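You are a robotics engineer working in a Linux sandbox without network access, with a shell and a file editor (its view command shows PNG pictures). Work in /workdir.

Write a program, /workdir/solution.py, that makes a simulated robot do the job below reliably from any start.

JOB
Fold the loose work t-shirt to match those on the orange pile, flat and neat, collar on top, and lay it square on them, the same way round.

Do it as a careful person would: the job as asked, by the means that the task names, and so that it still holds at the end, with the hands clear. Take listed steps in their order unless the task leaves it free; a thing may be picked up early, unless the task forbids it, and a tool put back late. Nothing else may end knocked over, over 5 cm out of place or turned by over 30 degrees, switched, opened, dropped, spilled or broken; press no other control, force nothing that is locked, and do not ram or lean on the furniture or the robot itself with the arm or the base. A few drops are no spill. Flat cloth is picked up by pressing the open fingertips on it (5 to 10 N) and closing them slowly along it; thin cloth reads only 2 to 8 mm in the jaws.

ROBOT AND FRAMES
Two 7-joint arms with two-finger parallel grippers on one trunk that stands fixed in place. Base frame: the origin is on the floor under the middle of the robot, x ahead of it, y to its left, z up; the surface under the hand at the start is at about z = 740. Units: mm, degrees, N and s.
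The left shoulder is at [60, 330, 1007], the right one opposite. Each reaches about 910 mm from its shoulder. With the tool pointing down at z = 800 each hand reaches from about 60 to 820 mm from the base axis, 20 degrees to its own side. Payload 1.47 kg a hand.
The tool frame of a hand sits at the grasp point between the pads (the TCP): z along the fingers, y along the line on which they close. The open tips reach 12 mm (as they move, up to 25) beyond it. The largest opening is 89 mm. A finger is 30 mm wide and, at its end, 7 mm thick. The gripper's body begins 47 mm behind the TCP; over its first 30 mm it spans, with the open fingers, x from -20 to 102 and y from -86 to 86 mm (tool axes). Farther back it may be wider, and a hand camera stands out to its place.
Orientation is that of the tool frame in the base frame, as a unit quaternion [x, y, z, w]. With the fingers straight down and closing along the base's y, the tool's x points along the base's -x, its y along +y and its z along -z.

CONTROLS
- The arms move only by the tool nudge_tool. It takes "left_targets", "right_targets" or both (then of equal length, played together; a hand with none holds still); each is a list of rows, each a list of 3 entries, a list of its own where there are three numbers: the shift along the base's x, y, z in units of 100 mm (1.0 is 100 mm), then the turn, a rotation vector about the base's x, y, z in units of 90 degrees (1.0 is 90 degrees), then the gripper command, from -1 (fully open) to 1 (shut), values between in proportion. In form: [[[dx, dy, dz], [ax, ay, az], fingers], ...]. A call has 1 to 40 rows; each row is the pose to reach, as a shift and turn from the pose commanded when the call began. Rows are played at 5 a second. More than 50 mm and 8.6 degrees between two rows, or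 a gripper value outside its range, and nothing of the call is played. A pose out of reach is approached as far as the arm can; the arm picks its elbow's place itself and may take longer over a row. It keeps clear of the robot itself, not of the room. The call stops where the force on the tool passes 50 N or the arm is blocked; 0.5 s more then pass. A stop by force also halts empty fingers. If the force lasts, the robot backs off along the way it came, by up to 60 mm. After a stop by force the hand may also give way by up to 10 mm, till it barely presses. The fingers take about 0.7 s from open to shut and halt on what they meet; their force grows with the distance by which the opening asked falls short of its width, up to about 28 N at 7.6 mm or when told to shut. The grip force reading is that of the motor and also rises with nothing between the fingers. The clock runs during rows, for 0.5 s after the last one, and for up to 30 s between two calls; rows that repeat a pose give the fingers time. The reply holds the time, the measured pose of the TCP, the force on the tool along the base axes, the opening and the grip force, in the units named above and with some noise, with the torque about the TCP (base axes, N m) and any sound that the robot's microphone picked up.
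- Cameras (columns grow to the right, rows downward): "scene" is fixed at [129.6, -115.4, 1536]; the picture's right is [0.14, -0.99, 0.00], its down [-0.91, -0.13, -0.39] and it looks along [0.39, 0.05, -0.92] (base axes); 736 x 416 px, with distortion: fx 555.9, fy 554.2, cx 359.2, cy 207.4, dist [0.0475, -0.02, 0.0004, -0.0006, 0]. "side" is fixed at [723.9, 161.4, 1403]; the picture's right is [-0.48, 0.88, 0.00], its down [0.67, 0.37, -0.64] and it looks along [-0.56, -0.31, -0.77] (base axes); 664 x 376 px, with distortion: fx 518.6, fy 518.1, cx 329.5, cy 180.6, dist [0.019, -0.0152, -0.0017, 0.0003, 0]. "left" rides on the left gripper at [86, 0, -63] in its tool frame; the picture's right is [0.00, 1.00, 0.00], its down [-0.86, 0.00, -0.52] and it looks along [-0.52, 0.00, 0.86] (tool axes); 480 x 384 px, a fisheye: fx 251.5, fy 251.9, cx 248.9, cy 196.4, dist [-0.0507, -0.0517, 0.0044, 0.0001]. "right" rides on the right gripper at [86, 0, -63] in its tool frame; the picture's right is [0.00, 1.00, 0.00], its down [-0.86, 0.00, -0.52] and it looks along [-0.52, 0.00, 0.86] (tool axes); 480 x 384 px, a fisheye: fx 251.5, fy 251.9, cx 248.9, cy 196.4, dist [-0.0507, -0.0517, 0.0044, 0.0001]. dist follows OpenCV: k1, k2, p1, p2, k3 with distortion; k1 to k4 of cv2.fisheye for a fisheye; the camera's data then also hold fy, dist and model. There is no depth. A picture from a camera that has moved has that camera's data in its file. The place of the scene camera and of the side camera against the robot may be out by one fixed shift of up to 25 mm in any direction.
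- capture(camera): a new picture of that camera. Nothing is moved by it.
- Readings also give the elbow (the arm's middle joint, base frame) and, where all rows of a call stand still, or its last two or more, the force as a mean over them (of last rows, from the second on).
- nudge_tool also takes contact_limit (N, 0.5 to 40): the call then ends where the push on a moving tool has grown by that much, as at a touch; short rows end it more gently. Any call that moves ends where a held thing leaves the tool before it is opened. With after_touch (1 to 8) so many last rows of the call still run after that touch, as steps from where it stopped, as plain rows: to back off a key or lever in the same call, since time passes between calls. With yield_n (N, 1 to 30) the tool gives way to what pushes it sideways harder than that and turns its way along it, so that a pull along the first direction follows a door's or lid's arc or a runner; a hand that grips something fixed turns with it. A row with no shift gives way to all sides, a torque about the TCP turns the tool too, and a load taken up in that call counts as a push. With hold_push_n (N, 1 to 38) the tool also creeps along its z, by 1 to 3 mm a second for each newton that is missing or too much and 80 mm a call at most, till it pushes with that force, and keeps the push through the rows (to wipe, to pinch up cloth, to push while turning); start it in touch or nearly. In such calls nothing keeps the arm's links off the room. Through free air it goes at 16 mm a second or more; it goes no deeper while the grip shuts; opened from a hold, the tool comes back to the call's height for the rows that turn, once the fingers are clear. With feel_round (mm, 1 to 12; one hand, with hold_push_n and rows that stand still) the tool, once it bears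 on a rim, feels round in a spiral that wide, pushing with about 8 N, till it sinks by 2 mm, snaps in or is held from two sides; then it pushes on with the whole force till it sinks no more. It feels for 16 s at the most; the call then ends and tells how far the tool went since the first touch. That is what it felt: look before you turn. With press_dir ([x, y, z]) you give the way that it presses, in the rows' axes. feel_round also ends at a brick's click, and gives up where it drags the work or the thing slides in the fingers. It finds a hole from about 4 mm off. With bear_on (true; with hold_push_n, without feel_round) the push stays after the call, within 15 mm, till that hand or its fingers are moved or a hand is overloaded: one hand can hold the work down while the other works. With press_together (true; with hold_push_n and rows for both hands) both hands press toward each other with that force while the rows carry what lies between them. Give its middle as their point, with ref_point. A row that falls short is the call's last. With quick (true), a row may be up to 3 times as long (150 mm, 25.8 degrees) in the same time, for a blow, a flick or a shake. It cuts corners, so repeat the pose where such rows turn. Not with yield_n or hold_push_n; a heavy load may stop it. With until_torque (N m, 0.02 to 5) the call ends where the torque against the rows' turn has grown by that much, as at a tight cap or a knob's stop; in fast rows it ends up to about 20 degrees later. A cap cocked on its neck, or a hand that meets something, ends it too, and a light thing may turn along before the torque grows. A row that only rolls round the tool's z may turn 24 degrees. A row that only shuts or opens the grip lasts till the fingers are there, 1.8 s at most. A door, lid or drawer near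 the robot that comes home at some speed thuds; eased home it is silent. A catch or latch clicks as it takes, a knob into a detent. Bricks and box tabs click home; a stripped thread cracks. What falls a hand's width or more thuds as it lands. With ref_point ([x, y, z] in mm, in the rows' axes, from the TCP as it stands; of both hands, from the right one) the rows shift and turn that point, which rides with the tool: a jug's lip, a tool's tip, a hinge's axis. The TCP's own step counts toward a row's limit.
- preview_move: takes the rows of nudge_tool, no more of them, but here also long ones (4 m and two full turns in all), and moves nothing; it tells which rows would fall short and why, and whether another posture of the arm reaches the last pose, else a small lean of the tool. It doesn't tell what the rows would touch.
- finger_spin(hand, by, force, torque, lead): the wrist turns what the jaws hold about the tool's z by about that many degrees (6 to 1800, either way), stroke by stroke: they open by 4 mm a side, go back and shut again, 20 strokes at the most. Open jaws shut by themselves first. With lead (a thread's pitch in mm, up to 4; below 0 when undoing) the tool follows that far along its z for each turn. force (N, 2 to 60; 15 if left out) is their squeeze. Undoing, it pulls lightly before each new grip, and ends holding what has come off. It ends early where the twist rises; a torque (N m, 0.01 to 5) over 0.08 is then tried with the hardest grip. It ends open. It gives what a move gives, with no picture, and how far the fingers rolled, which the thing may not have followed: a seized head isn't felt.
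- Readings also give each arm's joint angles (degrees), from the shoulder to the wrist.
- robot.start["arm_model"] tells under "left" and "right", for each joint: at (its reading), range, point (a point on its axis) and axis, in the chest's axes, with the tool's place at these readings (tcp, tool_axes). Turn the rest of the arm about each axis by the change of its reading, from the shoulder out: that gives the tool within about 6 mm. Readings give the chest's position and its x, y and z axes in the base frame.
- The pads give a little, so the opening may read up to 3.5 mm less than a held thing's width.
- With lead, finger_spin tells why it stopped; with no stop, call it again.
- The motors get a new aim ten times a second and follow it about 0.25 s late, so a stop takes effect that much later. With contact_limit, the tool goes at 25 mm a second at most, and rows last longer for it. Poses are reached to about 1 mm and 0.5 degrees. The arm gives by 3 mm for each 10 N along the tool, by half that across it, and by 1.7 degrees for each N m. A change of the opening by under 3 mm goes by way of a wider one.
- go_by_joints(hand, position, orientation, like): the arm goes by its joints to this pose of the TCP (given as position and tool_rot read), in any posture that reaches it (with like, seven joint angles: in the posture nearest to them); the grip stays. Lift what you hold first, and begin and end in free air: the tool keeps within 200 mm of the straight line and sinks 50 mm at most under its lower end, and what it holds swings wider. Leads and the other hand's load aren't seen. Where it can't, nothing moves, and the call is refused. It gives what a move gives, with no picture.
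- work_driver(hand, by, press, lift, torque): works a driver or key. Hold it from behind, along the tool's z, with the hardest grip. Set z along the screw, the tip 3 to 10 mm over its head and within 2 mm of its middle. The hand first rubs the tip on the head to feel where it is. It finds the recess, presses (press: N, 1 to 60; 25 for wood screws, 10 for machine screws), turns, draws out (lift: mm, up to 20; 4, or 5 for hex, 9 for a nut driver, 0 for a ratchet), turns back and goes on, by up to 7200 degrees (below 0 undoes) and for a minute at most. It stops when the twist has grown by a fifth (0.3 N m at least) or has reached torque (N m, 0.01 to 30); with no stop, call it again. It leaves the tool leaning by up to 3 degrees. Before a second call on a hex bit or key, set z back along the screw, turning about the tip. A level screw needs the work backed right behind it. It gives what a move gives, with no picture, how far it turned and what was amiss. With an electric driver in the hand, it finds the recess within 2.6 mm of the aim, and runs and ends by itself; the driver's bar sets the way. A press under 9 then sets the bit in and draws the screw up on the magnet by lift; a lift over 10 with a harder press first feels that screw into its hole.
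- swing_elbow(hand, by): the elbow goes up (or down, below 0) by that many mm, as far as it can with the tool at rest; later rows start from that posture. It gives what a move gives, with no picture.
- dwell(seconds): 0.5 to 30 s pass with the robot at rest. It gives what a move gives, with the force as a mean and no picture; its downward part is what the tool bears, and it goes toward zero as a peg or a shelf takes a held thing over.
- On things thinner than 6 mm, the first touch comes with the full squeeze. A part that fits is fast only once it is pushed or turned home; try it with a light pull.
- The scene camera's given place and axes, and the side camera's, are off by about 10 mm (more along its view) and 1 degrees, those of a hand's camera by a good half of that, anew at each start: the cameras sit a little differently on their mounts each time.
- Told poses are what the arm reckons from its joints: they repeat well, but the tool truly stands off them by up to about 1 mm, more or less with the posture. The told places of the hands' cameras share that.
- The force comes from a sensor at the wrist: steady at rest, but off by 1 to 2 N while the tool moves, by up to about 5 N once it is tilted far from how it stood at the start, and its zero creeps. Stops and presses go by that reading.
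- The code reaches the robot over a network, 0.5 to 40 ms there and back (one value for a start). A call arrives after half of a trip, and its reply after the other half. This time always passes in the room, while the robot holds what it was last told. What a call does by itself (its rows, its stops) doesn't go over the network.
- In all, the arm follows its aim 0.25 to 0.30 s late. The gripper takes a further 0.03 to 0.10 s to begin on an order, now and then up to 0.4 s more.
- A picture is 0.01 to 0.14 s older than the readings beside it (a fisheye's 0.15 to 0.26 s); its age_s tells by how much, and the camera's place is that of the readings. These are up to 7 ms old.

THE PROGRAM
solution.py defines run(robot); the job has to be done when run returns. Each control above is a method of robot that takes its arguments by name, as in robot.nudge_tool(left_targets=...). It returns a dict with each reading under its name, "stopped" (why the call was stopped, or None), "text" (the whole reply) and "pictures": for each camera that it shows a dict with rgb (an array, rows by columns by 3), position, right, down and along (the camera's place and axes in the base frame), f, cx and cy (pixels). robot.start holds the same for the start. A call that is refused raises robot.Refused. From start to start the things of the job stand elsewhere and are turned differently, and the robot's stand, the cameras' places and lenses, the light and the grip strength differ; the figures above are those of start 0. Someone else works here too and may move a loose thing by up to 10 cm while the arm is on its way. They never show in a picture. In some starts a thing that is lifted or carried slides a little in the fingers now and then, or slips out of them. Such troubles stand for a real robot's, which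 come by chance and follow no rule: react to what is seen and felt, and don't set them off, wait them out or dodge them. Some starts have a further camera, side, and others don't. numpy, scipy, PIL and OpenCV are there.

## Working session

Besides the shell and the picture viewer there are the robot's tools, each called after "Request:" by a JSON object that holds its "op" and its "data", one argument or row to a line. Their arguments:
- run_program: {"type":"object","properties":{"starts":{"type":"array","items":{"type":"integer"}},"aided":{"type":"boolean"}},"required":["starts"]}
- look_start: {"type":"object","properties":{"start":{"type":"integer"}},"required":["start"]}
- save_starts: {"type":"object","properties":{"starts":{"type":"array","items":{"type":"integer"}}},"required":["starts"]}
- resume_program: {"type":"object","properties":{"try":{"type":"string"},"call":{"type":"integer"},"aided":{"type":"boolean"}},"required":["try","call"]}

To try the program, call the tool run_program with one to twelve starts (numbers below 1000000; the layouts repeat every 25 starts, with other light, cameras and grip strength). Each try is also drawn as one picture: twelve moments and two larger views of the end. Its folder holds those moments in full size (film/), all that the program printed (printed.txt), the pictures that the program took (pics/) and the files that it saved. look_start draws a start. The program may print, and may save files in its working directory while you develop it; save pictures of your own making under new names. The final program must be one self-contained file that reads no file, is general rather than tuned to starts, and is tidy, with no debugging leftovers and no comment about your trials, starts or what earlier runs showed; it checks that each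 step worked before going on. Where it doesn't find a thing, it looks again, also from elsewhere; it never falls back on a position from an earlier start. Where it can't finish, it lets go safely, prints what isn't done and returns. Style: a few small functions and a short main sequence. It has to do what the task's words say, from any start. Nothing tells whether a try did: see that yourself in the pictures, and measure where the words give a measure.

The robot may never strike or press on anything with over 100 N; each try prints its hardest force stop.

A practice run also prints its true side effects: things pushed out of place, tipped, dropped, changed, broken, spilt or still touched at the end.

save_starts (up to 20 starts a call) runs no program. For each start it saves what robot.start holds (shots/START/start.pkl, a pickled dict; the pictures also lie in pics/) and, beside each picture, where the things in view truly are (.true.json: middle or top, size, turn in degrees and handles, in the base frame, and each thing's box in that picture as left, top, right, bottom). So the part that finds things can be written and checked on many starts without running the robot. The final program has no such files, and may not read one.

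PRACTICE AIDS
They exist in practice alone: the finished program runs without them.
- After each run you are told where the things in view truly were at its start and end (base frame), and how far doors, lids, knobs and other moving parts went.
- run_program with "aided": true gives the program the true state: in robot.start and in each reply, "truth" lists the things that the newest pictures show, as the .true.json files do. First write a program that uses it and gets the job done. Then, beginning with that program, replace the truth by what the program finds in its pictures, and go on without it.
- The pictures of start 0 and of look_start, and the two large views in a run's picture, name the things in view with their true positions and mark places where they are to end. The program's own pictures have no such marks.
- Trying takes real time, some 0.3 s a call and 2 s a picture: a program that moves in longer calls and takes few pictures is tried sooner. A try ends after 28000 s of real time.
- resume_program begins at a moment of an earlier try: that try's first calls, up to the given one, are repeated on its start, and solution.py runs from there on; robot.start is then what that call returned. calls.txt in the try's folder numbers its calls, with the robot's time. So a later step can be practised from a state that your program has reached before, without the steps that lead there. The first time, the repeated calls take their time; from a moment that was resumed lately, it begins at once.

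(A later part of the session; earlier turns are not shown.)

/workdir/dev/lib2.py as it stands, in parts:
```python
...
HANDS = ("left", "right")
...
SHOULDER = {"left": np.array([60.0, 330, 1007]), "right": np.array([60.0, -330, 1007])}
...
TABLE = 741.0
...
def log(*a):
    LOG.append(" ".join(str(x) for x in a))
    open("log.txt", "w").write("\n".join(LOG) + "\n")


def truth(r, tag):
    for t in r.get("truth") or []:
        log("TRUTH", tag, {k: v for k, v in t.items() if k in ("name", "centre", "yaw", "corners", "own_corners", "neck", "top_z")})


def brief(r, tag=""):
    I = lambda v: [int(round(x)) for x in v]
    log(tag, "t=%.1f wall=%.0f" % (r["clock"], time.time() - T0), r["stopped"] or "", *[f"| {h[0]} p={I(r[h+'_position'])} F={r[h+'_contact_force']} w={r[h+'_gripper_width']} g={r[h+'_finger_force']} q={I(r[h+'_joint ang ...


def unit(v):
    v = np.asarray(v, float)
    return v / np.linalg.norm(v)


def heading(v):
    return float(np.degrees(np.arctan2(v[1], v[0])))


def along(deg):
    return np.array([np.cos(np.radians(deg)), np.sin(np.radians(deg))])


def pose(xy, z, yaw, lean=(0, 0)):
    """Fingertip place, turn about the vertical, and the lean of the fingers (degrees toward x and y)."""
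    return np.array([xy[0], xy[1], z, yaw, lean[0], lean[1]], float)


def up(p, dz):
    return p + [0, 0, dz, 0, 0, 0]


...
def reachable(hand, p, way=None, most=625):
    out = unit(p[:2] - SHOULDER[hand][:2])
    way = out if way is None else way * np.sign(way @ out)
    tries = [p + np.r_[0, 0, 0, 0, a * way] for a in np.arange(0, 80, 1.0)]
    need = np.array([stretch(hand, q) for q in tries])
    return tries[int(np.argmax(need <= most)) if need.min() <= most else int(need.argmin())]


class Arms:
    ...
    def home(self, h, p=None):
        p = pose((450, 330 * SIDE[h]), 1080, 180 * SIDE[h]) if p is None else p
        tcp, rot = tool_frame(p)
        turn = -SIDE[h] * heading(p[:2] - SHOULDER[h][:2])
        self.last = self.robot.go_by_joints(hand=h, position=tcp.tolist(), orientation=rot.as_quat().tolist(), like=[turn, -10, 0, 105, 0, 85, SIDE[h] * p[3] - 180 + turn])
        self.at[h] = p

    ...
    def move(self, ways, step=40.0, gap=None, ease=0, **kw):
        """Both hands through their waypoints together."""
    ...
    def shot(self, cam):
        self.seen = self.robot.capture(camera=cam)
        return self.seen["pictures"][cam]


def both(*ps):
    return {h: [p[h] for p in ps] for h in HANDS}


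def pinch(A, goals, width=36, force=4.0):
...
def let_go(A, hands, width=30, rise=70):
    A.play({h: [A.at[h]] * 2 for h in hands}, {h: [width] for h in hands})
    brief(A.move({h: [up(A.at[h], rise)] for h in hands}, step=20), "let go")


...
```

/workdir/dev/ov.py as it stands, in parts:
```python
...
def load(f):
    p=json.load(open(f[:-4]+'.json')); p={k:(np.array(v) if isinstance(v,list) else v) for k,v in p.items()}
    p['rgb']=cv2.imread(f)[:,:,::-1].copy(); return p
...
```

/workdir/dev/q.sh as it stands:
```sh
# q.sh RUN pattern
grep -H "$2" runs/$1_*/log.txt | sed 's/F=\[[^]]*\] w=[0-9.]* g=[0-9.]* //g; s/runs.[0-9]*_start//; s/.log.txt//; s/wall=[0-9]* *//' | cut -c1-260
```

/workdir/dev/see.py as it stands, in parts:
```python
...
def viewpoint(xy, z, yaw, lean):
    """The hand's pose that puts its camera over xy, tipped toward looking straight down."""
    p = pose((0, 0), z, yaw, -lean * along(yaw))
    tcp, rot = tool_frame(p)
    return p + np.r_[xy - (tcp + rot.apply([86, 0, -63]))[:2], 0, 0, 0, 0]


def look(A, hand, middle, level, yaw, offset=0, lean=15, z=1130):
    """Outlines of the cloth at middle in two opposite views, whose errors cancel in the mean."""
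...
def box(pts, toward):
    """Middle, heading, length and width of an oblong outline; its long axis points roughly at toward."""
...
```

View /workdir/dev/m.png

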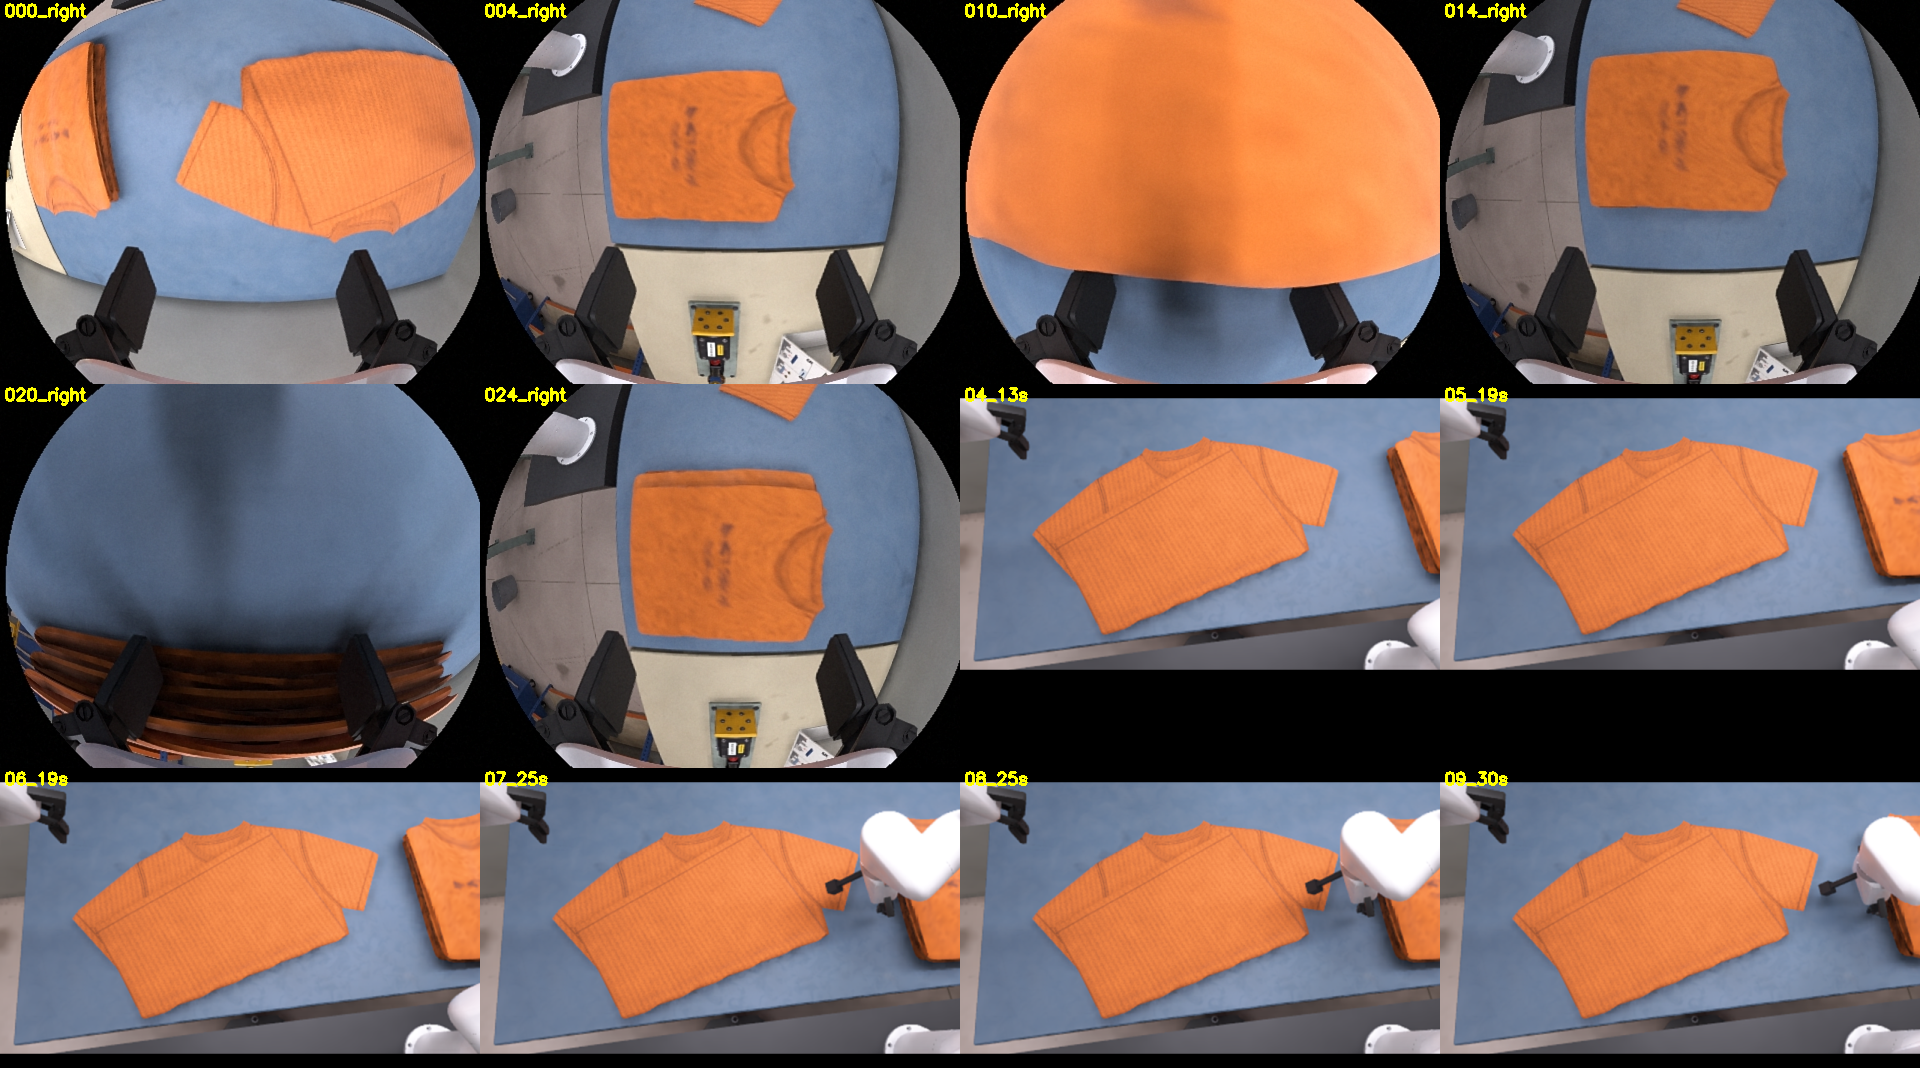

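```bash
cd /workdir; for d in runs/013_*; do echo "== ${d:9} $(grep lean $d/log.txt)"; grep '^pushed' $d/log.txt | sed 's/| l p=[^|]*//' | cut -c1-120; for t in pile near back; do grep "TRUTH $t.*folded" $d/log.txt | sed 's/.*centre.: //; s/, .yaw.:/ /; s/}//' | tr '\n' ' '; echo; done; done
```

```text
== start0 lean 15
pushed t=14.1 wall=14  | r p=[433, -667, 759] F=[-0.1, -1.8, 0.7] w=88.8 g=0.2 q=[-58, 32, 13, 109, 4, 51, -142]
pushed t=25.7 wall=36  | r p=[422, -415, 764] F=[-0.4, 5.9, 9.4] w=89.9 g=2.4 q=[18, 7, -27, 150, -31, 23, -74]
[428.0, -577.0, 789.0]  -87.0 [437.0, -577.0, 769.0]  -86.0 [442.0, -574.0, 749.0]  -88.0 
[423.0, -505.0, 789.0]  -86.0 [432.0, -504.0, 769.0]  -85.0 [437.0, -503.0, 749.0]  -87.0 
[428.0, -567.0, 789.0]  -87.0 [437.0, -567.0, 769.0]  -86.0 [442.0, -566.0, 749.0]  -88.0 
== start1 lean 15
    slide(A, P, ph, 70, lean)
[534.0, -583.0, 789.0]  -77.0 [542.0, -588.0, 769.0]  -76.0 [547.0, -578.0, 749.0]  -79.0 


== start10 lean 15
pushed t=14.6 wall=15  | r p=[406, -700, 759] F=[-0.1, -1.1, -0.5] w=88.9 g=0.2 q=[-61, 33, 12, 108, 4, 52, -144]
pushed t=26.5 wall=37  | r p=[402, -448, 760] F=[1.0, 1.6, 0.4] w=88.9 g=0.2 q=[19, 7, -35, 153, -33, 20, -75]
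[404.0, -609.0, 789.0]  -89.0 [414.0, -611.0, 769.0]  -88.0 [420.0, -608.0, 749.0]  -90.0 
[403.0, -537.0, 789.0]  -88.0 [412.0, -538.0, 769.0]  -87.0 [416.0, -538.0, 749.0]  -89.0 
[403.0, -601.0, 789.0]  -89.0 [412.0, -603.0, 769.0]  -88.0 [417.0, -605.0, 749.0]  -89.0 
== start13 lean 8
pushed t=16.3 wall=16  | r p=[404, -688, 759] F=[-0.1, -1.7, 0.2] w=88.7 g=0.1 q=[-57, 28, 9, 117, 3, 41, -134]
pushed t=27.7 wall=37  | r p=[434, -441, 758] F=[0.6, 1.3, -0.5] w=88.7 g=0.0 q=[6, 11, -20, 146, -12, 23, -85]
[415.0, -599.0, 789.0]  -97.0 [424.0, -612.0, 769.0]  -96.0 [430.0, -608.0, 749.0]  -98.0 
[423.0, -526.0, 789.0]  -96.0 [432.0, -538.0, 769.0]  -95.0 [436.0, -540.0, 749.0]  -97.0 
[412.0, -593.0, 789.0]  -98.0 [421.0, -605.0, 769.0]  -96.0 [425.0, -606.0, 749.0]  -98.0 
== start15 lean 8
pushed t=14.5 wall=15  | r p=[416, -694, 758] F=[-0.2, -1.8, 0.3] w=88.8 g=0.2 q=[-58, 30, 11, 113, -1, 44, -141]
pushed t=27.6 wall=29  | r p=[398, -445, 758] F=[0.0, 0.8, -0.3] w=88.8 g=0.1 q=[19, 6, -36, 154, -14, 18, -97]
[410.0, -604.0, 789.0]  -86.0 [419.0, -604.0, 769.0]  -85.0 [424.0, -600.0, 749.0]  -88.0 
[404.0, -531.0, 789.0]  -86.0 [413.0, -529.0, 769.0]  -85.0 [418.0, -529.0, 749.0]  -86.0 
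[408.0, -597.0, 789.0]  -86.0 [417.0, -596.0, 769.0]  -85.0 [422.0, -597.0, 749.0]  -87.0 
== start17 lean 8
pushed t=14.0 wall=13  | r p=[436, -685, 758] F=[-0.2, -1.4, 0.1] w=88.8 g=0.8 q=[-56, 31, 11, 112, 1, 43, -131]
pushed t=26.8 wall=32  | r p=[462, -437, 759] F=[0.7, 1.8, 1.0] w=88.8 g=0.3 q=[2, 14, -15, 141, -11, 25, -86]
[445.0, -596.0, 789.0]  -96.0 [454.0, -608.0, 769.0]  -95.0 [459.0, -605.0, 749.0]  -98.0 
[450.0, -524.0, 789.0]  -95.0 [460.0, -534.0, 769.0]  -94.0 [465.0, -535.0, 749.0]  -96.0 
[442.0, -590.0, 789.0]  -97.0 [451.0, -601.0, 769.0]  -95.0 [455.0, -603.0, 749.0]  -97.0 
== start19 lean 15
    slide(A, P, ph, 70, lean)
[551.0, -582.0, 789.0]  -78.0 [559.0, -586.0, 769.0]  -77.0 [564.0, -576.0, 749.0]  -80.0 


== start21 lean 20
pushed t=15.8 wall=15  | r p=[418, -689, 764] F=[-0.2, -3.4, 3.5] w=90.0 g=2.1 q=[-61, 35, 13, 104, 7, 57, -144]
pushed t=29.2 wall=31  | r p=[418, -433, 763] F=[-0.6, 4.2, 5.4] w=90.0 g=2.7 q=[10, 8, -21, 149, -42, 26, -62]
[417.0, -595.0, 789.0]  -90.0 [426.0, -598.0, 769.0]  -89.0 [433.0, -595.0, 749.0]  -91.0 
[419.0, -525.0, 789.0]  -91.0 [428.0, -530.0, 769.0]  -89.0 [433.0, -535.0, 749.0]  -92.0 
[424.0, -619.0, 789.0]  -91.0 [429.0, -589.0, 769.0]  -90.0 [435.0, -590.0, 749.0]  -92.0 
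== start22 lean 15
pushed t=15.6 wall=15  | r p=[411, -746, 759] F=[0.2, -1.3, 0.5] w=88.9 g=0.0 q=[-63, 38, 11, 98, 4, 55, -140]
pushed t=28.5 wall=35  | r p=[438, -496, 760] F=[0.0, 2.1, 1.8] w=88.9 g=0.1 q=[3, 14, -23, 143, -24, 23, -81]
[421.0, -656.0, 789.0]  -96.0 [431.0, -668.0, 769.0]  -95.0 [436.0, -665.0, 749.0]  -98.0 
[428.0, -583.0, 789.0]  -95.0 [437.0, -594.0, 769.0]  -94.0 [442.0, -595.0, 749.0]  -96.0 
[421.0, -649.0, 789.0]  -96.0 [430.0, -660.0, 769.0]  -95.0 [435.0, -661.0, 749.0]  -97.0 
== start3 lean 15
pushed t=14.0 wall=14  | r p=[407, -713, 760] F=[0.0, -1.5, 0.0] w=88.7 g=0.3 q=[-62, 35, 12, 104, 3, 54, -146]
pushed t=25.6 wall=28  | r p=[393, -462, 760] F=[0.1, 2.3, 1.9] w=88.7 g=0.2 q=[18, 6, -37, 154, -35, 18, -78]
[402.0, -623.0, 789.0]  -87.0 [412.0, -623.0, 769.0]  -86.0 [417.0, -620.0, 749.0]  -89.0 
[398.0, -551.0, 789.0]  -86.0 [407.0, -550.0, 769.0]  -85.0 [412.0, -550.0, 749.0]  -87.0 
[401.0, -616.0, 789.0]  -87.0 [410.0, -617.0, 769.0]  -86.0 [415.0, -617.0, 749.0]  -88.0 
== start4 lean 8
pushed t=16.0 wall=17  | r p=[450, -688, 758] F=[-0.1, -1.4, -0.2] w=88.8 g=0.4 q=[-46, 32, 1, 109, 8, 45, -134]
pushed t=28.6 wall=36  | r p=[477, -440, 758] F=[-0.5, 2.4, 2.1] w=88.8 g=0.6 q=[4, 16, -16, 138, -8, 26, -88]
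[460.0, -599.0, 789.0]  -96.0 [469.0, -611.0, 769.0]  -95.0 [475.0, -608.0, 749.0]  -98.0 
[468.0, -527.0, 789.0]  -96.0 [477.0, -538.0, 769.0]  -95.0 [482.0, -539.0, 749.0]  -97.0 
[461.0, -593.0, 789.0]  -96.0 [470.0, -605.0, 769.0]  -95.0 [475.0, -606.0, 749.0]  -97.0 
== start5 lean 8
pushed t=15.7 wall=16  | r p=[554, -636, 758] F=[-0.3, -1.9, 0.3] w=88.8 g=0.6 q=[-40, 40, 8, 95, 2, 50, -129]
pushed t=26.6 wall=29  | r p=[537, -388, 758] F=[-0.8, 2.1, 1.9] w=88.8 g=0.2 q=[-4, 22, -1, 127, -15, 30, -86]
[548.0, -547.0, 789.0]  -86.0 [557.0, -546.0, 769.0]  -85.0 [563.0, -543.0, 749.0]  -87.0 
[544.0, -473.0, 789.0]  -86.0 [553.0, -472.0, 769.0]  -85.0 [558.0, -472.0, 749.0]  -86.0 
[547.0, -541.0, 789.0]  -87.0 [556.0, -540.0, 769.0]  -86.0 [561.0, -541.0, 749.0]  -87.0 
```

```bash
cd /workdir; cat > dev/e8.py <<'E'

AIR = 60
NECKS = {(664, 34): 0, (664, 58): 1, (660, 46): 2, (677, 13): 3, (687, 39): 4, (715, 93): 5, (674, 164): 6, (686, 110): 7, (706, 20): 8, (693, 101): 9, (648, 1): 10, (730, 116): 11, (663, 6): 12, (670, 3): 13, (696, 66): 14, (661, 84): 15, (633, 50): 16, (668, 51): 17, (656, -3): 18, (695, 25): 19, (642, 100): 20, (646, 59): 21, (667, -31): 22, (739, 102): 23, (692, 32): 24}
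ROLL = {"low": [(-60, 100), (-150, 200), (-50, 190), (90, 130), (230, 70), (350, 15)],
        "mid": [(-60, 100), (-200, 260), (-110, 240), (20, 150), (140, 80), (260, 15)],
        "mid2": [(-60, 100), (-200, 260), (-110, 260), (60, 220), (180, 120), (280, 15)],
        "hang": [(-60, 100), (-200, 260), (-230, 370), (-230, 310), (-110, 280), (50, 150), (220, 15)]}
# roll, inside, tail grip: along from shoulder edge, inside, opening, force
VARS = {0: ("low", 18, 14, 22, 50, 7), 1: ("mid", 18, 14, 22, 50, 7), 2: ("mid2", 18, 14, 22, 50, 7), 3: ("hang", 18, 14, 22, 50, 7),
        4: ("low", 35, 22, 22, 64, 7), 5: ("mid", 35, 22, 22, 64, 7), 6: ("mid2", 35, 22, 22, 64, 10), 7: ("hang", 35, 22, 22, 64, 10),
        16: ("low", 50, 45, 22, 56, 10), 19: ("mid", 50, 45, 22, 56, 10), 22: ("mid2", 50, 22, 40, 64, 10), 11: ("hang", 50, 22, 40, 64, 10)}


def top_of(r):
    return max([x for x in r["truth"] if "folded" in x["name"]], key=lambda x: x["centre"][2])


def slide(A, P, ph, by, lean=6):
    way = along(ph + 90) * np.sign(by)
    at = lambda s, dz=0: pose(P + way * (s - 156), TABLE - 8 + dz, ph - 90, lean * way)
    A.home("right", reachable("right", at(-30, 170)))
    A.move({"right": [reachable("right", at(-30, 90), most=640)]}, step=40, gap=89)
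    brief(A.move({"right": [at(-30, 20), at(-30)]}, step=20), "down")
    brief(A.move({"right": [at(abs(by))]}, step=14, ease=1), "pushed")
    A.move({"right": [at(abs(by) - 25), reachable("right", at(abs(by) - 25, 170))]}, step=25)


def held(mid, z, h, span, back=0):
    """Both hands on a line across heading h."""
    e = along(h + 90) * span / 2
    left = pose(mid + e, z, h + 90, -4 * along(h + 90) + back * along(h))
    way = along(heading(left[:2] - SHOULDER["left"][:2]) - np.interp(left[0], (220, 380), (24, 0)))
    return {"left": reachable("left", left, way, most=628), "right": reachable("right", pose(mid - e, z, h - 90, 4 * along(h + 90) + back * along(h)), most=628)}


def step1(A, t):
    HL, HR, SR, SL = [np.array(c[:2], float) for c in t["own_corners"]]
    N = np.array(t["neck"][:2], float)
    hem_in, dzr = 127, 31
    eu = unit(SL - SR); ev = np.array([-eu[1], eu[0]]); yaw = heading(-ev)
    e = unit(HL - HR); n = np.array([e[1], -e[0]]); a = heading(n)
    hem = HR + hem_in * e - 3 * n
    g = pose(hem, TABLE + 6, a + 270, -6 * n)
    A.home("left", up(g, 200))
    pinch(A, {"left": g}, 36, 2.5)
    top = pose(N + 330 * ev - 20 * eu, TABLE + 285, yaw + 230)
    mid = (top + g) / 2 + [0, 0, 30, 0, 0, 0]
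    brief(A.move({"left": [up(A.at["left"], 40) - np.r_[20 * n, 0, 0, 0, 0], mid, top]}, step=35, ease=1), "hem up")
    sh = reachable("right", pose(N + 28 * ev - 136 * eu, TABLE + 2, yaw - 180), ev)
    pinch(A, {"right": sh}, 36, 5)
    x0, y0, D, lean = 330, 60, 640, 70
    def pair(x, z, d=D, dz=0, ll=lean):
        return {"left": pose((x + 15, y0 + d / 2), z, 180, (0, -ll)), "right": pose((x, y0 - d / 2), z + dz, -270)}
    first = {"left": up(A.at["left"], 10), "right": up(A.at["right"], 120) + [-20, 0, 0, 0, 0, 0]}
    brief(A.move(both(first, pair(x0 + 30, TABLE + 400, D - 60, 0, lean / 2), pair(x0, TABLE + 555)), step=40, ease=2), "hang")
    brief(A.move(both(pair(x0 + 20, TABLE + 520, D, 5), pair(x0 + 290, TABLE + 275, D, dzr, lean * .7)), step=35, ease=1), "phase 1")
    brief(A.move(both(pair(x0 + 150, TABLE + 150, D, dzr * .43, lean * .6), pair(x0 - 10, TABLE + 15 + AIR, D, 0, lean * .4)), step=35, ease=1), "phase 2")
    let_go(A, HANDS)


def survey(A, c, tag):
    A.move({h: [up(A.at[h], 150)] for h in HANDS}, step=110, gap=89, quick=True)
    A.home("right", pose((400, -400), 1050, -180)); A.home("left", viewpoint(c + [70, 0], 1130, 180, 8))
    seen = [box(o, -90) for o in look(A, "left", c, 748, 0, 70, 8)]
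    truth(A.seen, tag); log(tag + " seen", np.round(seen, 1).tolist())
    return np.mean(seen, 0)


def grip(A, c0, sh, span, width, force):
    goals = held(c0, TABLE + 8, sh, span)
    for h in HANDS:
        A.home(h, up(goals[h], 200))
    pinch(A, goals, width, force)
    return np.linalg.norm(A.at["left"][:2] - A.at["right"][:2])


def job(robot):
    A = Arms(robot)
    t = robot.start["truth"][0]
    lay = NECKS.get((int(t["neck"][0]), int(t["neck"][1])), -1)
    roll, inside, t_along, t_inside, t_width, t_force = VARS[lay]
    log("layout", lay, VARS[lay])
    A.home("left")
    A.home("right", viewpoint(np.array([470, -560]), 1130, -90, 15))
    A.shot("right"); truth(A.seen, "pile")
    pile = top_of(A.seen)
    P = np.array(pile["centre"][:2], float); ph = pile["yaw"] + 90; ptop = 799
    A.home("right", pose((500, -400), 1000, -180))
    if AIR:
        S = np.array([448, 47, -91.7, 700, 286])
    else:
        step1(A, t)
        S = survey(A, np.array([450, 50]), "strip")
    sh = S[2]
    c0 = S[:2] + along(sh) * (S[3] / 2 - 369)
    Wd = grip(A, c0, sh, S[4] - 2 * inside, 44, 7)
    way = [held(c0 - s * along(sh), TABLE + z + AIR, sh, Wd) for s, z in ROLL[roll]]
    brief(A.move(both(*way[:3]), step=35, ease=1), "lifted")
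    A.shot("left"); truth(A.seen, "lifted")
    brief(A.move(both(*way[3:]), step=35, ease=1), "rolled")
    let_go(A, HANDS, 36)
    c = c0 - (ROLL[roll][-1][0] - 180) * along(sh)
    S = np.array([*c, sh, 365, 286]) if AIR else survey(A, c, "packet")
    sh = S[2]
    fg = 181 - 30 - t_along
    by = next(k for k in range(0, 400, 5) if np.linalg.norm(P + fg * along(ph) + (143 - t_inside + k) * along(ph + 90) - SHOULDER["left"][:2]) < 825)
    log("by", by)
    slide(A, P, ph, by)
    P0 = P + by * along(ph + 90)
    A.move({"right": [reachable("right", viewpoint(P0, 1100, -90, 15))]}, step=110, quick=True)
    A.shot("right"); truth(A.seen, "near")
    pile = top_of(A.seen)
    P = np.array(pile["centre"][:2], float); ph = pile["yaw"] + 90
    c0 = S[:2] + along(sh) * (S[3] / 2 - 30 - t_along)
    L = S[3] - 30 - t_along
    Wd = grip(A, c0, sh, S[4] - 2 * t_inside, t_width, t_force)
    A.shot("left"); A.shot("right")
    way = [held(c0 - s * along(sh), TABLE + z + AIR, sh, Wd) for s, z in ((15, 90), (90, 220), (170, 320), (190, 420))]
    brief(A.move(both(*way), step=35, ease=1), "hanging")
    A.shot("side"); A.shot("left"); A.shot("right"); truth(A.seen, "hanging")
    c1 = c0 - 190 * along(sh)
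    f0 = fg - L + 5
    om = P + f0 * along(ph)
    way = [held(c1 + (om - c1) * k ** 2, TABLE + 420 + AIR, sh + (ph - sh) * min(1, k * 1.25), Wd) for k in np.linspace(0.1, 1, 10)]
    brief(A.move(both(*way), step=35, ease=3), "over pile")
    A.shot("side"); A.shot("left"); truth(A.seen, "over")
    way = [held(P + f * along(ph), ptop + z + AIR, ph, Wd) for f, z in ((f0, L - 10), (f0 + 60, L - 50), (f0 + 170, L - 150), (fg - 30, 55), (fg, 16))]
    brief(A.move(both(*way), step=30, ease=1), "laid")
    A.shot("left"); A.shot("right"); truth(A.seen, "laid")
    let_go(A, HANDS, 36)
    A.move({"left": [up(A.at["left"], 100), pose((450, 100), 1050, 90)], "right": [up(A.at["right"], 100), pose(P, 1100, -130)]}, step=110, gap=89, quick=True)
    A.home("right", viewpoint(P, 1130, -90, 15))
    log("end seen", np.round([box(c, 0) for c in look(A, "right", P, ptop + 10, -90)], 1).tolist()); truth(A.seen, "placed")
    slide(A, P, ph, -by - 6)
    A.move({"right": [reachable("right", viewpoint(P - by * along(ph + 90), 1100, -90, 15))]}, step=110, quick=True)
    A.shot("right"); truth(A.seen, "end")
    brief(A.last, "end")
E
cat dev/lib2.py dev/see.py dev/e8.py > solution.py
```

```text
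(no output)
```

Request:
{"op": "run_program", "data": {
  "starts": [0,1,2,3,4,5,6,7,11,16,19,22],
  "aided": true
}}

```text
start 0: the program ran to its end; ended at 46 s after 21 calls; force stops 0; side effects: crew pile was pushed out of place; picture: runs/014_start0/film.png
truly, at the start (base frame, mm): loose work t-shirt middle [455.0, 51.0, 744.0], its own corners (two of the hem, then the upper outer ends) [[474.0, 364.0, 747.0], [642.0, -100.0, 746.0], [534.0, -328.0, 741.0], [531.0, 395.0, 741.0]], the middle of its top edge [664.0, 34.0, 742.0], 64% lying open
truly, at the end (base frame, mm): loose work t-shirt middle [455.0, 52.0, 744.0], its own corners (two of the hem, then the upper outer ends) [[474.0, 365.0, 747.0], [642.0, -100.0, 746.0], [529.0, -308.0, 742.0], [531.0, 395.0, 741.0]], the middle of its top edge [664.0, 34.0, 742.0], 63% lying open; folded orange t-shirt middle [421.0, -452.0, 789.0], turned -86.0 degrees; folded orange t-shirt middle [430.0, -451.0, 769.0], turned -85.0 degrees; folded orange t-shirt middle [434.0, -453.0, 749.0], turned -87.0 degrees
crashed

start 1: the program ran to its end; ended at 79 s after 43 calls; force stops 0; side effects: crew pile was pushed out of place; picture: runs/014_start1/film.png
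truly, at the start (base frame, mm): loose work t-shirt middle [454.0, 44.0, 744.0], its own corners (two of the hem, then the upper outer ends) [[427.0, 357.0, 747.0], [662.0, -78.0, 746.0], [589.0, -320.0, 741.0], [478.0, 396.0, 741.0]], the middle of its top edge [664.0, 58.0, 742.0], 64% lying open
truly, at the end (base frame, mm): loose work t-shirt middle [454.0, 45.0, 744.0], its own corners (two of the hem, then the upper outer ends) [[427.0, 357.0, 747.0], [662.0, -78.0, 746.0], [576.0, -267.0, 745.0], [479.0, 396.0, 741.0]], the middle of its top edge [664.0, 58.0, 742.0], 62% lying open; folded orange t-shirt middle [497.0, -429.0, 789.0], turned -76.0 degrees; folded orange t-shirt middle [505.0, -434.0, 769.0], turned -75.0 degrees; folded orange t-shirt middle [509.0, -432.0, 749.0], turned -76.0 degrees
crashed

start 2: the program ran to its end; ended at 80 s after 43 calls; force stops 0; side effects: crew pile was pushed out of place; picture: runs/014_start2/film.png
truly, at the start (base frame, mm): loose work t-shirt middle [451.0, 65.0, 744.0], its own corners (two of the hem, then the upper outer ends) [[474.0, 378.0, 747.0], [637.0, -88.0, 746.0], [526.0, -315.0, 741.0], [531.0, 409.0, 741.0]], the middle of its top edge [660.0, 46.0, 742.0], 64% lying open
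truly, at the end (base frame, mm): loose work t-shirt middle [452.0, 71.0, 745.0], its own corners (two of the hem, then the upper outer ends) [[474.0, 378.0, 747.0], [637.0, -88.0, 746.0], [540.0, -204.0, 749.0], [531.0, 409.0, 741.0]], the middle of its top edge [660.0, 46.0, 742.0], 58% lying open; folded orange t-shirt middle [495.0, -339.0, 789.0], turned -98.0 degrees; folded orange t-shirt middle [504.0, -352.0, 769.0], turned -97.0 degrees; folded orange t-shirt middle [508.0, -352.0, 749.0], turned -99.0 degrees
crashed

start 3: the program ran to its end; ended at 82 s after 43 calls; force stops 0; side effects: crew pile was pushed out of place; picture: runs/014_start3/film.png
truly, at the start (base frame, mm): loose work t-shirt middle [468.0, 4.0, 744.0], its own corners (two of the hem, then the upper outer ends) [[448.0, 318.0, 747.0], [672.0, -122.0, 746.0], [593.0, -362.0, 741.0], [501.0, 356.0, 741.0]], the middle of its top edge [677.0, 13.0, 742.0], 64% lying open
truly, at the end (base frame, mm): loose work t-shirt middle [468.0, 5.0, 744.0], its own corners (two of the hem, then the upper outer ends) [[448.0, 318.0, 747.0], [672.0, -122.0, 746.0], [585.0, -353.0, 741.0], [501.0, 356.0, 741.0]], the middle of its top edge [677.0, 13.0, 742.0], 63% lying open; folded orange t-shirt middle [392.0, -475.0, 789.0], turned -86.0 degrees; folded orange t-shirt middle [401.0, -473.0, 769.0], turned -85.0 degrees; folded orange t-shirt middle [406.0, -474.0, 749.0], turned -86.0 degrees
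crashed

start 4: the program ran to its end; ended at 47 s after 21 calls; force stops 0; side effects: crew pile was pushed out of place; picture: runs/014_start4/film.png
truly, at the start (base frame, mm): loose work t-shirt middle [478.0, 41.0, 744.0], its own corners (two of the hem, then the upper outer ends) [[474.0, 355.0, 747.0], [676.0, -96.0, 746.0], [584.0, -332.0, 741.0], [529.0, 390.0, 741.0]], the middle of its top edge [687.0, 39.0, 742.0], 64% lying open
truly, at the end (base frame, mm): loose work t-shirt middle [479.0, 46.0, 745.0], its own corners (two of the hem, then the upper outer ends) [[474.0, 355.0, 747.0], [675.0, -96.0, 746.0], [590.0, -241.0, 749.0], [529.0, 390.0, 741.0]], the middle of its top edge [687.0, 39.0, 742.0], 59% lying open; folded orange t-shirt middle [481.0, -371.0, 789.0], turned -95.0 degrees; folded orange t-shirt middle [491.0, -380.0, 769.0], turned -93.0 degrees; folded orange t-shirt middle [495.0, -382.0, 749.0], turned -95.0 degrees
crashed

start 5: the program ran to its end; ended at 79 s after 43 calls; force stops 0; side effects: crew pile was pushed out of place; picture: runs/014_start5/film.png
truly, at the start (base frame, mm): loose work t-shirt middle [509.0, 132.0, 744.0], its own corners (two of the hem, then the upper outer ends) [[560.0, 442.0, 747.0], [680.0, -38.0, 746.0], [548.0, -254.0, 741.0], [620.0, 467.0, 741.0]], the middle of its top edge [715.0, 93.0, 742.0], 64% lying open
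truly, at the end (base frame, mm): loose work t-shirt middle [509.0, 133.0, 744.0], its own corners (two of the hem, then the upper outer ends) [[560.0, 442.0, 747.0], [680.0, -38.0, 746.0], [545.0, -224.0, 743.0], [620.0, 467.0, 741.0]], the middle of its top edge [715.0, 93.0, 742.0], 63% lying open; folded orange t-shirt middle [537.0, -363.0, 789.0], turned -86.0 degrees; folded orange t-shirt middle [546.0, -361.0, 769.0], turned -85.0 degrees; folded orange t-shirt middle [549.0, -362.0, 749.0], turned -86.0 degrees
crashed

start 6: the program ran to its end; ended at 13 s after 6 calls; force stops 0; side effects: none; picture: runs/014_start6/film.png
truly, at the start (base frame, mm): loose work t-shirt middle [465.0, 151.0, 744.0], its own corners (two of the hem, then the upper outer ends) [[439.0, 464.0, 747.0], [671.0, 28.0, 746.0], [596.0, -213.0, 741.0], [492.0, 503.0, 741.0]], the middle of its top edge [674.0, 164.0, 742.0], 64% lying open
truly, at the end (base frame, mm): loose work t-shirt middle [465.0, 151.0, 744.0], its own corners (two of the hem, then the upper outer ends) [[439.0, 464.0, 747.0], [671.0, 28.0, 746.0], [596.0, -213.0, 741.0], [492.0, 503.0, 741.0]], the middle of its top edge [674.0, 164.0, 742.0], 64% lying open; folded orange t-shirt middle [517.0, -470.0, 789.0], turned -92.0 degrees; folded orange t-shirt middle [527.0, -477.0, 769.0], turned -91.0 degrees; folded orange t-shirt middle [533.0, -475.0, 749.0], turned -94.0 degrees
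crashed

start 7: the program ran to its end; ended at 75 s after 43 calls; force stops 0; side effects: crew pile was pushed out of place; picture: runs/014_start7/film.png
truly, at the start (base frame, mm): loose work t-shirt middle [483.0, 162.0, 744.0], its own corners (two of the hem, then the upper outer ends) [[555.0, 467.0, 747.0], [642.0, -19.0, 746.0], [497.0, -226.0, 741.0], [616.0, 488.0, 741.0]], the middle of its top edge [686.0, 110.0, 742.0], 63% lying open
truly, at the end (base frame, mm): loose work t-shirt middle [484.0, 163.0, 744.0], its own corners (two of the hem, then the upper outer ends) [[555.0, 467.0, 747.0], [642.0, -19.0, 746.0], [499.0, -188.0, 751.0], [616.0, 488.0, 741.0]], the middle of its top edge [686.0, 110.0, 742.0], 62% lying open; folded orange t-shirt middle [530.0, -328.0, 789.0], turned -94.0 degrees; folded orange t-shirt middle [540.0, -336.0, 769.0], turned -93.0 degrees; folded orange t-shirt middle [543.0, -338.0, 749.0], turned -95.0 degrees
crashed

start 11: the program ran to its end; ended at 12 s after 6 calls; force stops 0; side effects: none; picture: runs/014_start11/film.png
truly, at the start (base frame, mm): loose work t-shirt middle [520.0, 122.0, 744.0], its own corners (two of the hem, then the upper outer ends) [[524.0, 436.0, 747.0], [715.0, -19.0, 746.0], [618.0, -253.0, 741.0], [579.0, 470.0, 741.0]], the middle of its top edge [730.0, 116.0, 742.0], 64% lying open
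truly, at the end (base frame, mm): loose work t-shirt middle [520.0, 122.0, 744.0], its own corners (two of the hem, then the upper outer ends) [[524.0, 436.0, 747.0], [715.0, -19.0, 746.0], [618.0, -253.0, 741.0], [579.0, 470.0, 741.0]], the middle of its top edge [730.0, 116.0, 742.0], 64% lying open; folded orange t-shirt middle [544.0, -494.0, 789.0], turned -96.0 degrees; folded orange t-shirt middle [553.0, -505.0, 769.0], turned -94.0 degrees; folded orange t-shirt middle [559.0, -502.0, 749.0], turned -97.0 degrees
crashed

start 16: the program ran to its end; ended at 14 s after 6 calls; force stops 0; side effects: none; picture: runs/014_start16/film.png
truly, at the start (base frame, mm): loose work t-shirt middle [426.0, 75.0, 744.0], its own corners (two of the hem, then the upper outer ends) [[456.0, 388.0, 747.0], [607.0, -83.0, 746.0], [491.0, -307.0, 741.0], [514.0, 417.0, 741.0]], the middle of its top edge [633.0, 50.0, 742.0], 64% lying open
truly, at the end (base frame, mm): loose work t-shirt middle [426.0, 75.0, 744.0], its own corners (two of the hem, then the upper outer ends) [[456.0, 388.0, 747.0], [607.0, -83.0, 746.0], [491.0, -307.0, 741.0], [514.0, 417.0, 741.0]], the middle of its top edge [633.0, 50.0, 742.0], 64% lying open; folded orange t-shirt middle [485.0, -571.0, 789.0], turned -99.0 degrees; folded orange t-shirt middle [493.0, -585.0, 769.0], turned -98.0 degrees; folded orange t-shirt middle [499.0, -577.0, 749.0], turned -101.0 degrees
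crashed

start 19: the program ran to its end; ended at 14 s after 6 calls; force stops 0; side effects: none; picture: runs/014_start19/film.png
truly, at the start (base frame, mm): loose work t-shirt middle [486.0, 44.0, 744.0], its own corners (two of the hem, then the upper outer ends) [[508.0, 357.0, 746.0], [672.0, -109.0, 746.0], [562.0, -336.0, 741.0], [565.0, 388.0, 741.0]], the middle of its top edge [695.0, 25.0, 742.0], 64% lying open
truly, at the end (base frame, mm): loose work t-shirt middle [486.0, 44.0, 744.0], its own corners (two of the hem, then the upper outer ends) [[508.0, 357.0, 746.0], [672.0, -109.0, 746.0], [562.0, -336.0, 741.0], [565.0, 388.0, 741.0]], the middle of its top edge [695.0, 25.0, 742.0], 64% lying open; folded orange t-shirt middle [551.0, -582.0, 789.0], turned -78.0 degrees; folded orange t-shirt middle [559.0, -586.0, 769.0], turned -77.0 degrees; folded orange t-shirt middle [564.0, -576.0, 749.0], turned -80.0 degrees
crashed

start 22: the program ran to its end; ended at 14 s after 6 calls; force stops 0; side effects: none; picture: runs/014_start22/film.png
truly, at the start (base frame, mm): loose work t-shirt middle [458.0, -18.0, 744.0], its own corners (two of the hem, then the upper outer ends) [[469.0, 296.0, 747.0], [648.0, -165.0, 746.0], [545.0, -396.0, 741.0], [526.0, 328.0, 741.0]], the middle of its top edge [667.0, -31.0, 742.0], 64% lying open
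truly, at the end (base frame, mm): loose work t-shirt middle [458.0, -18.0, 744.0], its own corners (two of the hem, then the upper outer ends) [[469.0, 296.0, 747.0], [648.0, -165.0, 746.0], [545.0, -396.0, 741.0], [526.0, 328.0, 741.0]], the middle of its top edge [667.0, -31.0, 742.0], 64% lying open; folded orange t-shirt middle [421.0, -656.0, 789.0], turned -96.0 degrees; folded orange t-shirt middle [431.0, -668.0, 769.0], turned -95.0 degrees; folded orange t-shirt middle [436.0, -665.0, 749.0], turned -98.0 degrees
crashed
```

```bash
cd /workdir; for d in runs/014_*; do echo "== ${d:9}"; grep -A12 Traceback $d/log.txt | grep -v '\^\|File' | sed -n '3,4p' | cut -c1-150; tail -n 2 $d/log.txt | head -1; grep TROUBLE $d/log.txt | cut -c1-300; done; ./dev/q.sh 014 '^rolled\|^laid\|^over pile\|^hanging'
```

```text
== start0
    Wd = grip(A, c0, sh, S[4] - 2 * t_inside, t_width, t_force)
    A.home(h, up(goals[h], 200))
Refused: it found no way there; nothing moved
== start1
    slide(A, P, ph, -by - 6)
    A.home("right", reachable("right", at(-30, 170)))
Refused: it found no way there; nothing moved
TROUBLE: None ['left hand out of reach, approached as far as the arm can: row 1 (row 1: the arm is stretched; short by 52.0 mm and 0.0 degrees)']
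== start11
    Wd = grip(A, c0, sh, S[4] - 2 * inside, 44, 7)
    A.home(h, up(goals[h], 200))
Refused: it found no way there; nothing moved
== start16
    Wd = grip(A, c0, sh, S[4] - 2 * inside, 44, 7)
    A.home(h, up(goals[h], 200))
Refused: it found no way there; nothing moved
== start19
    Wd = grip(A, c0, sh, S[4] - 2 * inside, 44, 7)
    A.home(h, up(goals[h], 200))
Refused: it found no way there; nothing moved
== start2
    slide(A, P, ph, -by - 6)
    A.home("right", reachable("right", at(-30, 170)))
Refused: it found no way there; nothing moved
TROUBLE: None ['left hand out of reach, approached as far as the arm can: row 1 (row 1: the arm is stretched; short by 49.0 mm and 0.0 degrees)']
== start22
    Wd = grip(A, c0, sh, S[4] - 2 * inside, 44, 7)
    A.home(h, up(goals[h], 200))
Refused: it found no way there; nothing moved
== start3
    slide(A, P, ph, -by - 6)
    A.home("right", reachable("right", at(-30, 170)))
Refused: it found no way there; nothing moved
TROUBLE: None ['left hand out of reach, approached as far as the arm can: row 1 (row 1: the arm is stretched; short by 38.0 mm and 0.0 degrees)']
== start4
    Wd = grip(A, c0, sh, S[4] - 2 * t_inside, t_width, t_force)
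    A.home(h, up(goals[h], 200))
Refused: it found no way there; nothing moved
== start5
    slide(A, P, ph, -by - 6)
    A.home("right", reachable("right", at(-30, 170)))
Refused: it found no way there; nothing moved
TROUBLE: None ['left hand out of reach, approached as far as the arm can: row 1 (row 1: the arm is stretched; short by 49.0 mm and 0.0 degrees)']
== start6
    Wd = grip(A, c0, sh, S[4] - 2 * inside, 44, 7)
    A.home(h, up(goals[h], 200))
Refused: it found no way there; nothing moved
== start7
    slide(A, P, ph, -by - 6)
    A.home("right", reachable("right", at(-30, 170)))
Refused: it found no way there; nothing moved
TROUBLE: None ['left hand out of reach, approached as far as the arm can: row 1 (row 1: the arm is stretched; short by 45.0 mm and 0.0 degrees)']bash: ./dev/q.sh: Permission denied
```

```bash
cd /workdir; python - <<'E'
import pickle
s=pickle.load(open('shots/0/start.pkl','rb'))
m=s['arm_model']
for h in ('left','right'):
    print(h,{k:v for k,v in m[h].items() if k!='joints'} if isinstance(m[h],dict) else '')
    for j in m[h]['joints']: print('  ',j)
print([k for k in s])
E
bash dev/q.sh 014 '^rolled\|^laid\|^over pile\|^hanging'
```

```text
left {'at': [61.09, -23.31, -22.47, 119.62, -8.8, 82.21, -138.5], 'range': [[-175.0, 175.0], [-116.0, 118.0], [-175.0, 175.0], [-3.0, 181.0], [-175.0, 175.0], [-95.0, 178.0], [-175.0, 175.0]], 'point': [[60.0, 330.0, 0.0], [60.0, 330.0, 0.0], [4.0, 431.5, 269.1], [43.1, 402.2, 288.3], [312.9, 179.3, 317.6], [312.9, 179.3, 317.6], [369.8, 129.0, 220.6]], 'axis': [[0.0, 0.0, -1.0], [0.8754, 0.4835, 0.0], [0.1913, -0.3463, -0.9184], [0.6392, 0.754, -0.1512], [-0.7421, 0.6563, 0.136], [0.6625, 0.749, 0.0003], [0.0001, -0.0005, 1.0]], 'slides': [False, False, False, False, False, False, False], 'tcp':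 [369.8, 129.1, 70.8], 'tool_axes': [[-1.0, -0.0002, 0.0001], [-0.0002, 1.0, 0.0005], [-0.0001, 0.0005, -1.0]]}
0:rolled t=25.3 | l p=[585, 413, 841] q=[-43, 29, 39, 107, -22, 56, -176] | r p=[330, 411, 840] q=[60, 62, 22, 52, -30, 47, 85]
1:rolled t=24.9 | l p=[584, 322, 841] q=[-15, 23, 17, 110, -8, 53, -175] | r p=[330, 328, 841] q=[59, 58, 21, 53, -23, 69, 79]
1:hanging t=55.5 | l p=[570, 195, 1244] q=[-28, 27, 75, 52, -31, 108, -152] | r p=[327, 195, 1245] q=[72, 18, -11, 54, 0, 90, 64]
1:over pile t=62.5 | l p=[291, -339, 1240] q=[36, 36, 61, 53, -32, 67, 7] | r p=[352, -591, 1246] q=[61, -29, -67, 70, -26, 121, -121]
1:laid t=67.7 | l p=[594, -269, 897] q=[28, 64, 43, 52, -46, 49, -11] | r p=[660, -515, 900] q=[123, -55, -114, 74, -45, 80, -99]
2:rolled t=25.9 | l p=[584, 343, 840] q=[-21, 23, 22, 110, -11, 53, -175] | r p=[329, 348, 840] q=[60, 59, 21, 53, -24, 64, 80]
2:hanging t=57.6 | l p=[570, 214, 1246] q=[-28, 27, 72, 50, -30, 110, -154] | r p=[326, 214, 1244] q=[65, 18, 0, 55, -4, 85, 67]
2:over pile t=64.4 | l p=[333, -186, 1243] q=[23, 26, 63, 54, -24, 93, -24] | r p=[301, -435, 1246] q=[44, -42, -32, 94, -20, 120, -73]
2:laid t=69.5 | l p=[639, -229, 898] q=[23, 65, 46, 51, -46, 49, -38] | r p=[613, -480, 900] q=[115, -41, -116, 95, -35, 68, -76]
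3:rolled t=27.2 | l p=[582, 282, 841] q=[-6, 22, 12, 109, -5, 53, -173] | r p=[328, 290, 840] q=[55, 49, 20, 68, -20, 64, 79]
3:hanging t=59.8 | l p=[567, 156, 1244] q=[9, 14, 13, 56, -3, 100, -161] | r p=[326, 157, 1245] q=[53, 16, 15, 54, -9, 97, 67]
3:over pile t=66.4 | l p=[207, -352, 1241] q=[55, 28, 31, 52, 0, 66, -8] | r p=[222, -611, 1246] q=[44, -47, -44, 81, -36, 131, -109]
3:laid t=71.5 | l p=[515, -334, 897] q=[46, 57, 18, 55, -17, 41, -25] | r p=[537, -587, 900] q=[90, -58, -95, 100, -55, 81, -89]
4:rolled t=26.4 | l p=[568, 412, 841] q=[-47, 26, 42, 111, -22, 55, -175] | r p=[346, 411, 839] q=[61, 63, 18, 52, -27, 46, 83]
5:rolled t=25.0 | l p=[565, 321, 841] q=[-16, 19, 18, 114, -8, 52, -175] | r p=[346, 328, 842] q=[57, 59, 22, 52, -25, 68, 79]
5:hanging t=58.5 | l p=[569, 202, 1246] q=[-29, 26, 74, 53, -30, 108, -153] | r p=[326, 202, 1244] q=[67, 18, -2, 54, -4, 89, 66]
5:over pile t=64.8 | l p=[346, -244, 1242] q=[30, 30, 58, 51, -28, 83, -11] | r p=[367, -499, 1246] q=[40, -23, -48, 82, -14, 114, -105]
5:laid t=69.0 | l p=[650, -224, 897] q=[23, 65, 45, 50, -46, 49, -27] | r p=[674, -475, 900] q=[17, 47, -50, 74, 39, 77, -128]
7:rolled t=27.4 | l p=[565, 283, 841] q=[-4, 19, 10, 114, -4, 52, -174] | r p=[346, 288, 840] q=[54, 51, 20, 66, -22, 66, 78]
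7:hanging t=55.4 | l p=[570, 163, 1247] q=[-17, 23, 58, 50, -22, 105, -153] | r p=[327, 164, 1246] q=[54, 16, 14, 54, -9, 96, 67]
7:over pile t=61.0 | l p=[356, -186, 1245] q=[25, 24, 55, 54, -21, 90, -24] | r p=[343, -438, 1246] q=[31, -29, -32, 90, -12, 114, -89]
7:laid t=65.2 | l p=[659, -208, 896] q=[23, 63, 40, 52, -40, 47, -38] | r p=[650, -459, 899] q=[18, 37, -42, 86, 30, 69, -117]Traceback (most recent call last):
  File "<stdin>", line 6, in <module>
KeyError: 'joints'
```

```bash
cd /workdir; python - <<'E'
s=open('dev/e8.py').read()
s=s.replace('def held(mid, z, h, span, back=0):','def held(mid, z, h, span, out=0, back=0):')
s=s.replace('left = pose(mid + e, z, h + 90, -4','left = pose(mid + e, z, h + 90 + 180 * out, -4')
s=s.replace('''def grip(A, c0, sh, span, width, force):
    goals = held(c0, TABLE + 8, sh, span)
    for h in HANDS:
        A.home(h, up(goals[h], 200))
''','''def grip(A, c0, sh, span, width, force, out=0):
    goals = held(c0, TABLE + 8, sh, span, out)
    over = held(c0 + [40, 0], TABLE + 200, sh, span + 120, out)
    for h in HANDS:
        A.home(h, over[h])
''')
s=s.replace('Wd = grip(A, c0, sh, S[4] - 2 * inside, 44, 7)','Wd = grip(A, c0, sh, S[4] - 2 * inside, 44, 7, 1)')
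s=s.replace('way = [held(c0 - s * along(sh), TABLE + z + AIR, sh, Wd) for s, z in ROLL[roll]]','way = [held(c0 - s * along(sh), TABLE + z + AIR, sh, Wd, 1) for s, z in ROLL[roll]]')
s=s.replace('A.move({"left": [up(A.at["left"], 100), pose((450, 100), 1050, 90)], "right": [up(A.at["right"], 100), pose(P, 1100, -130)]}','A.move({"left": [up(A.at["left"], 60) + [-40, 60, 0, 0, 0, 0], pose((450, 250), 1050, 120)], "right": [up(A.at["right"], 60) + [-40, 0, 0, 0, 0, 0], pose(P, 1100, -130)]}')
s=s.replace('A.move({h: [up(A.at[h], 150)] for h in HANDS}','A.move({h: [reachable(h, up(A.at[h], 150))] for h in HANDS}')
s=s.replace('22: ("mid2", 50, 22, 40, 64, 10), 11: ("hang", 50, 22, 40, 64, 10)','22: ("mid2", 50, 22, 30, 64, 10), 11: ("hang", 50, 22, 30, 64, 10)')
s=s.replace('''    S = np.array([*c, sh, 365, 286]) if AIR else survey(A, c, "packet")''','''    S = survey(A, c, "packet")
    if AIR:
        S = np.array([*c, sh, 365, 286])''')
open('dev/e8.py','w').write(s)
s=open('dev/lib2.py').read()
s=s.replace('brief(A.move({h: [up(A.at[h], rise)] for h in hands}, step=20), "let go")','brief(A.move({h: [reachable(h, up(A.at[h], rise), most=635)] for h in hands}, step=20), "let go")')
open('dev/lib2.py','w').write(s)
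E
cat dev/lib2.py dev/see.py dev/e8.py > solution.py
```

```text
(no output)
```

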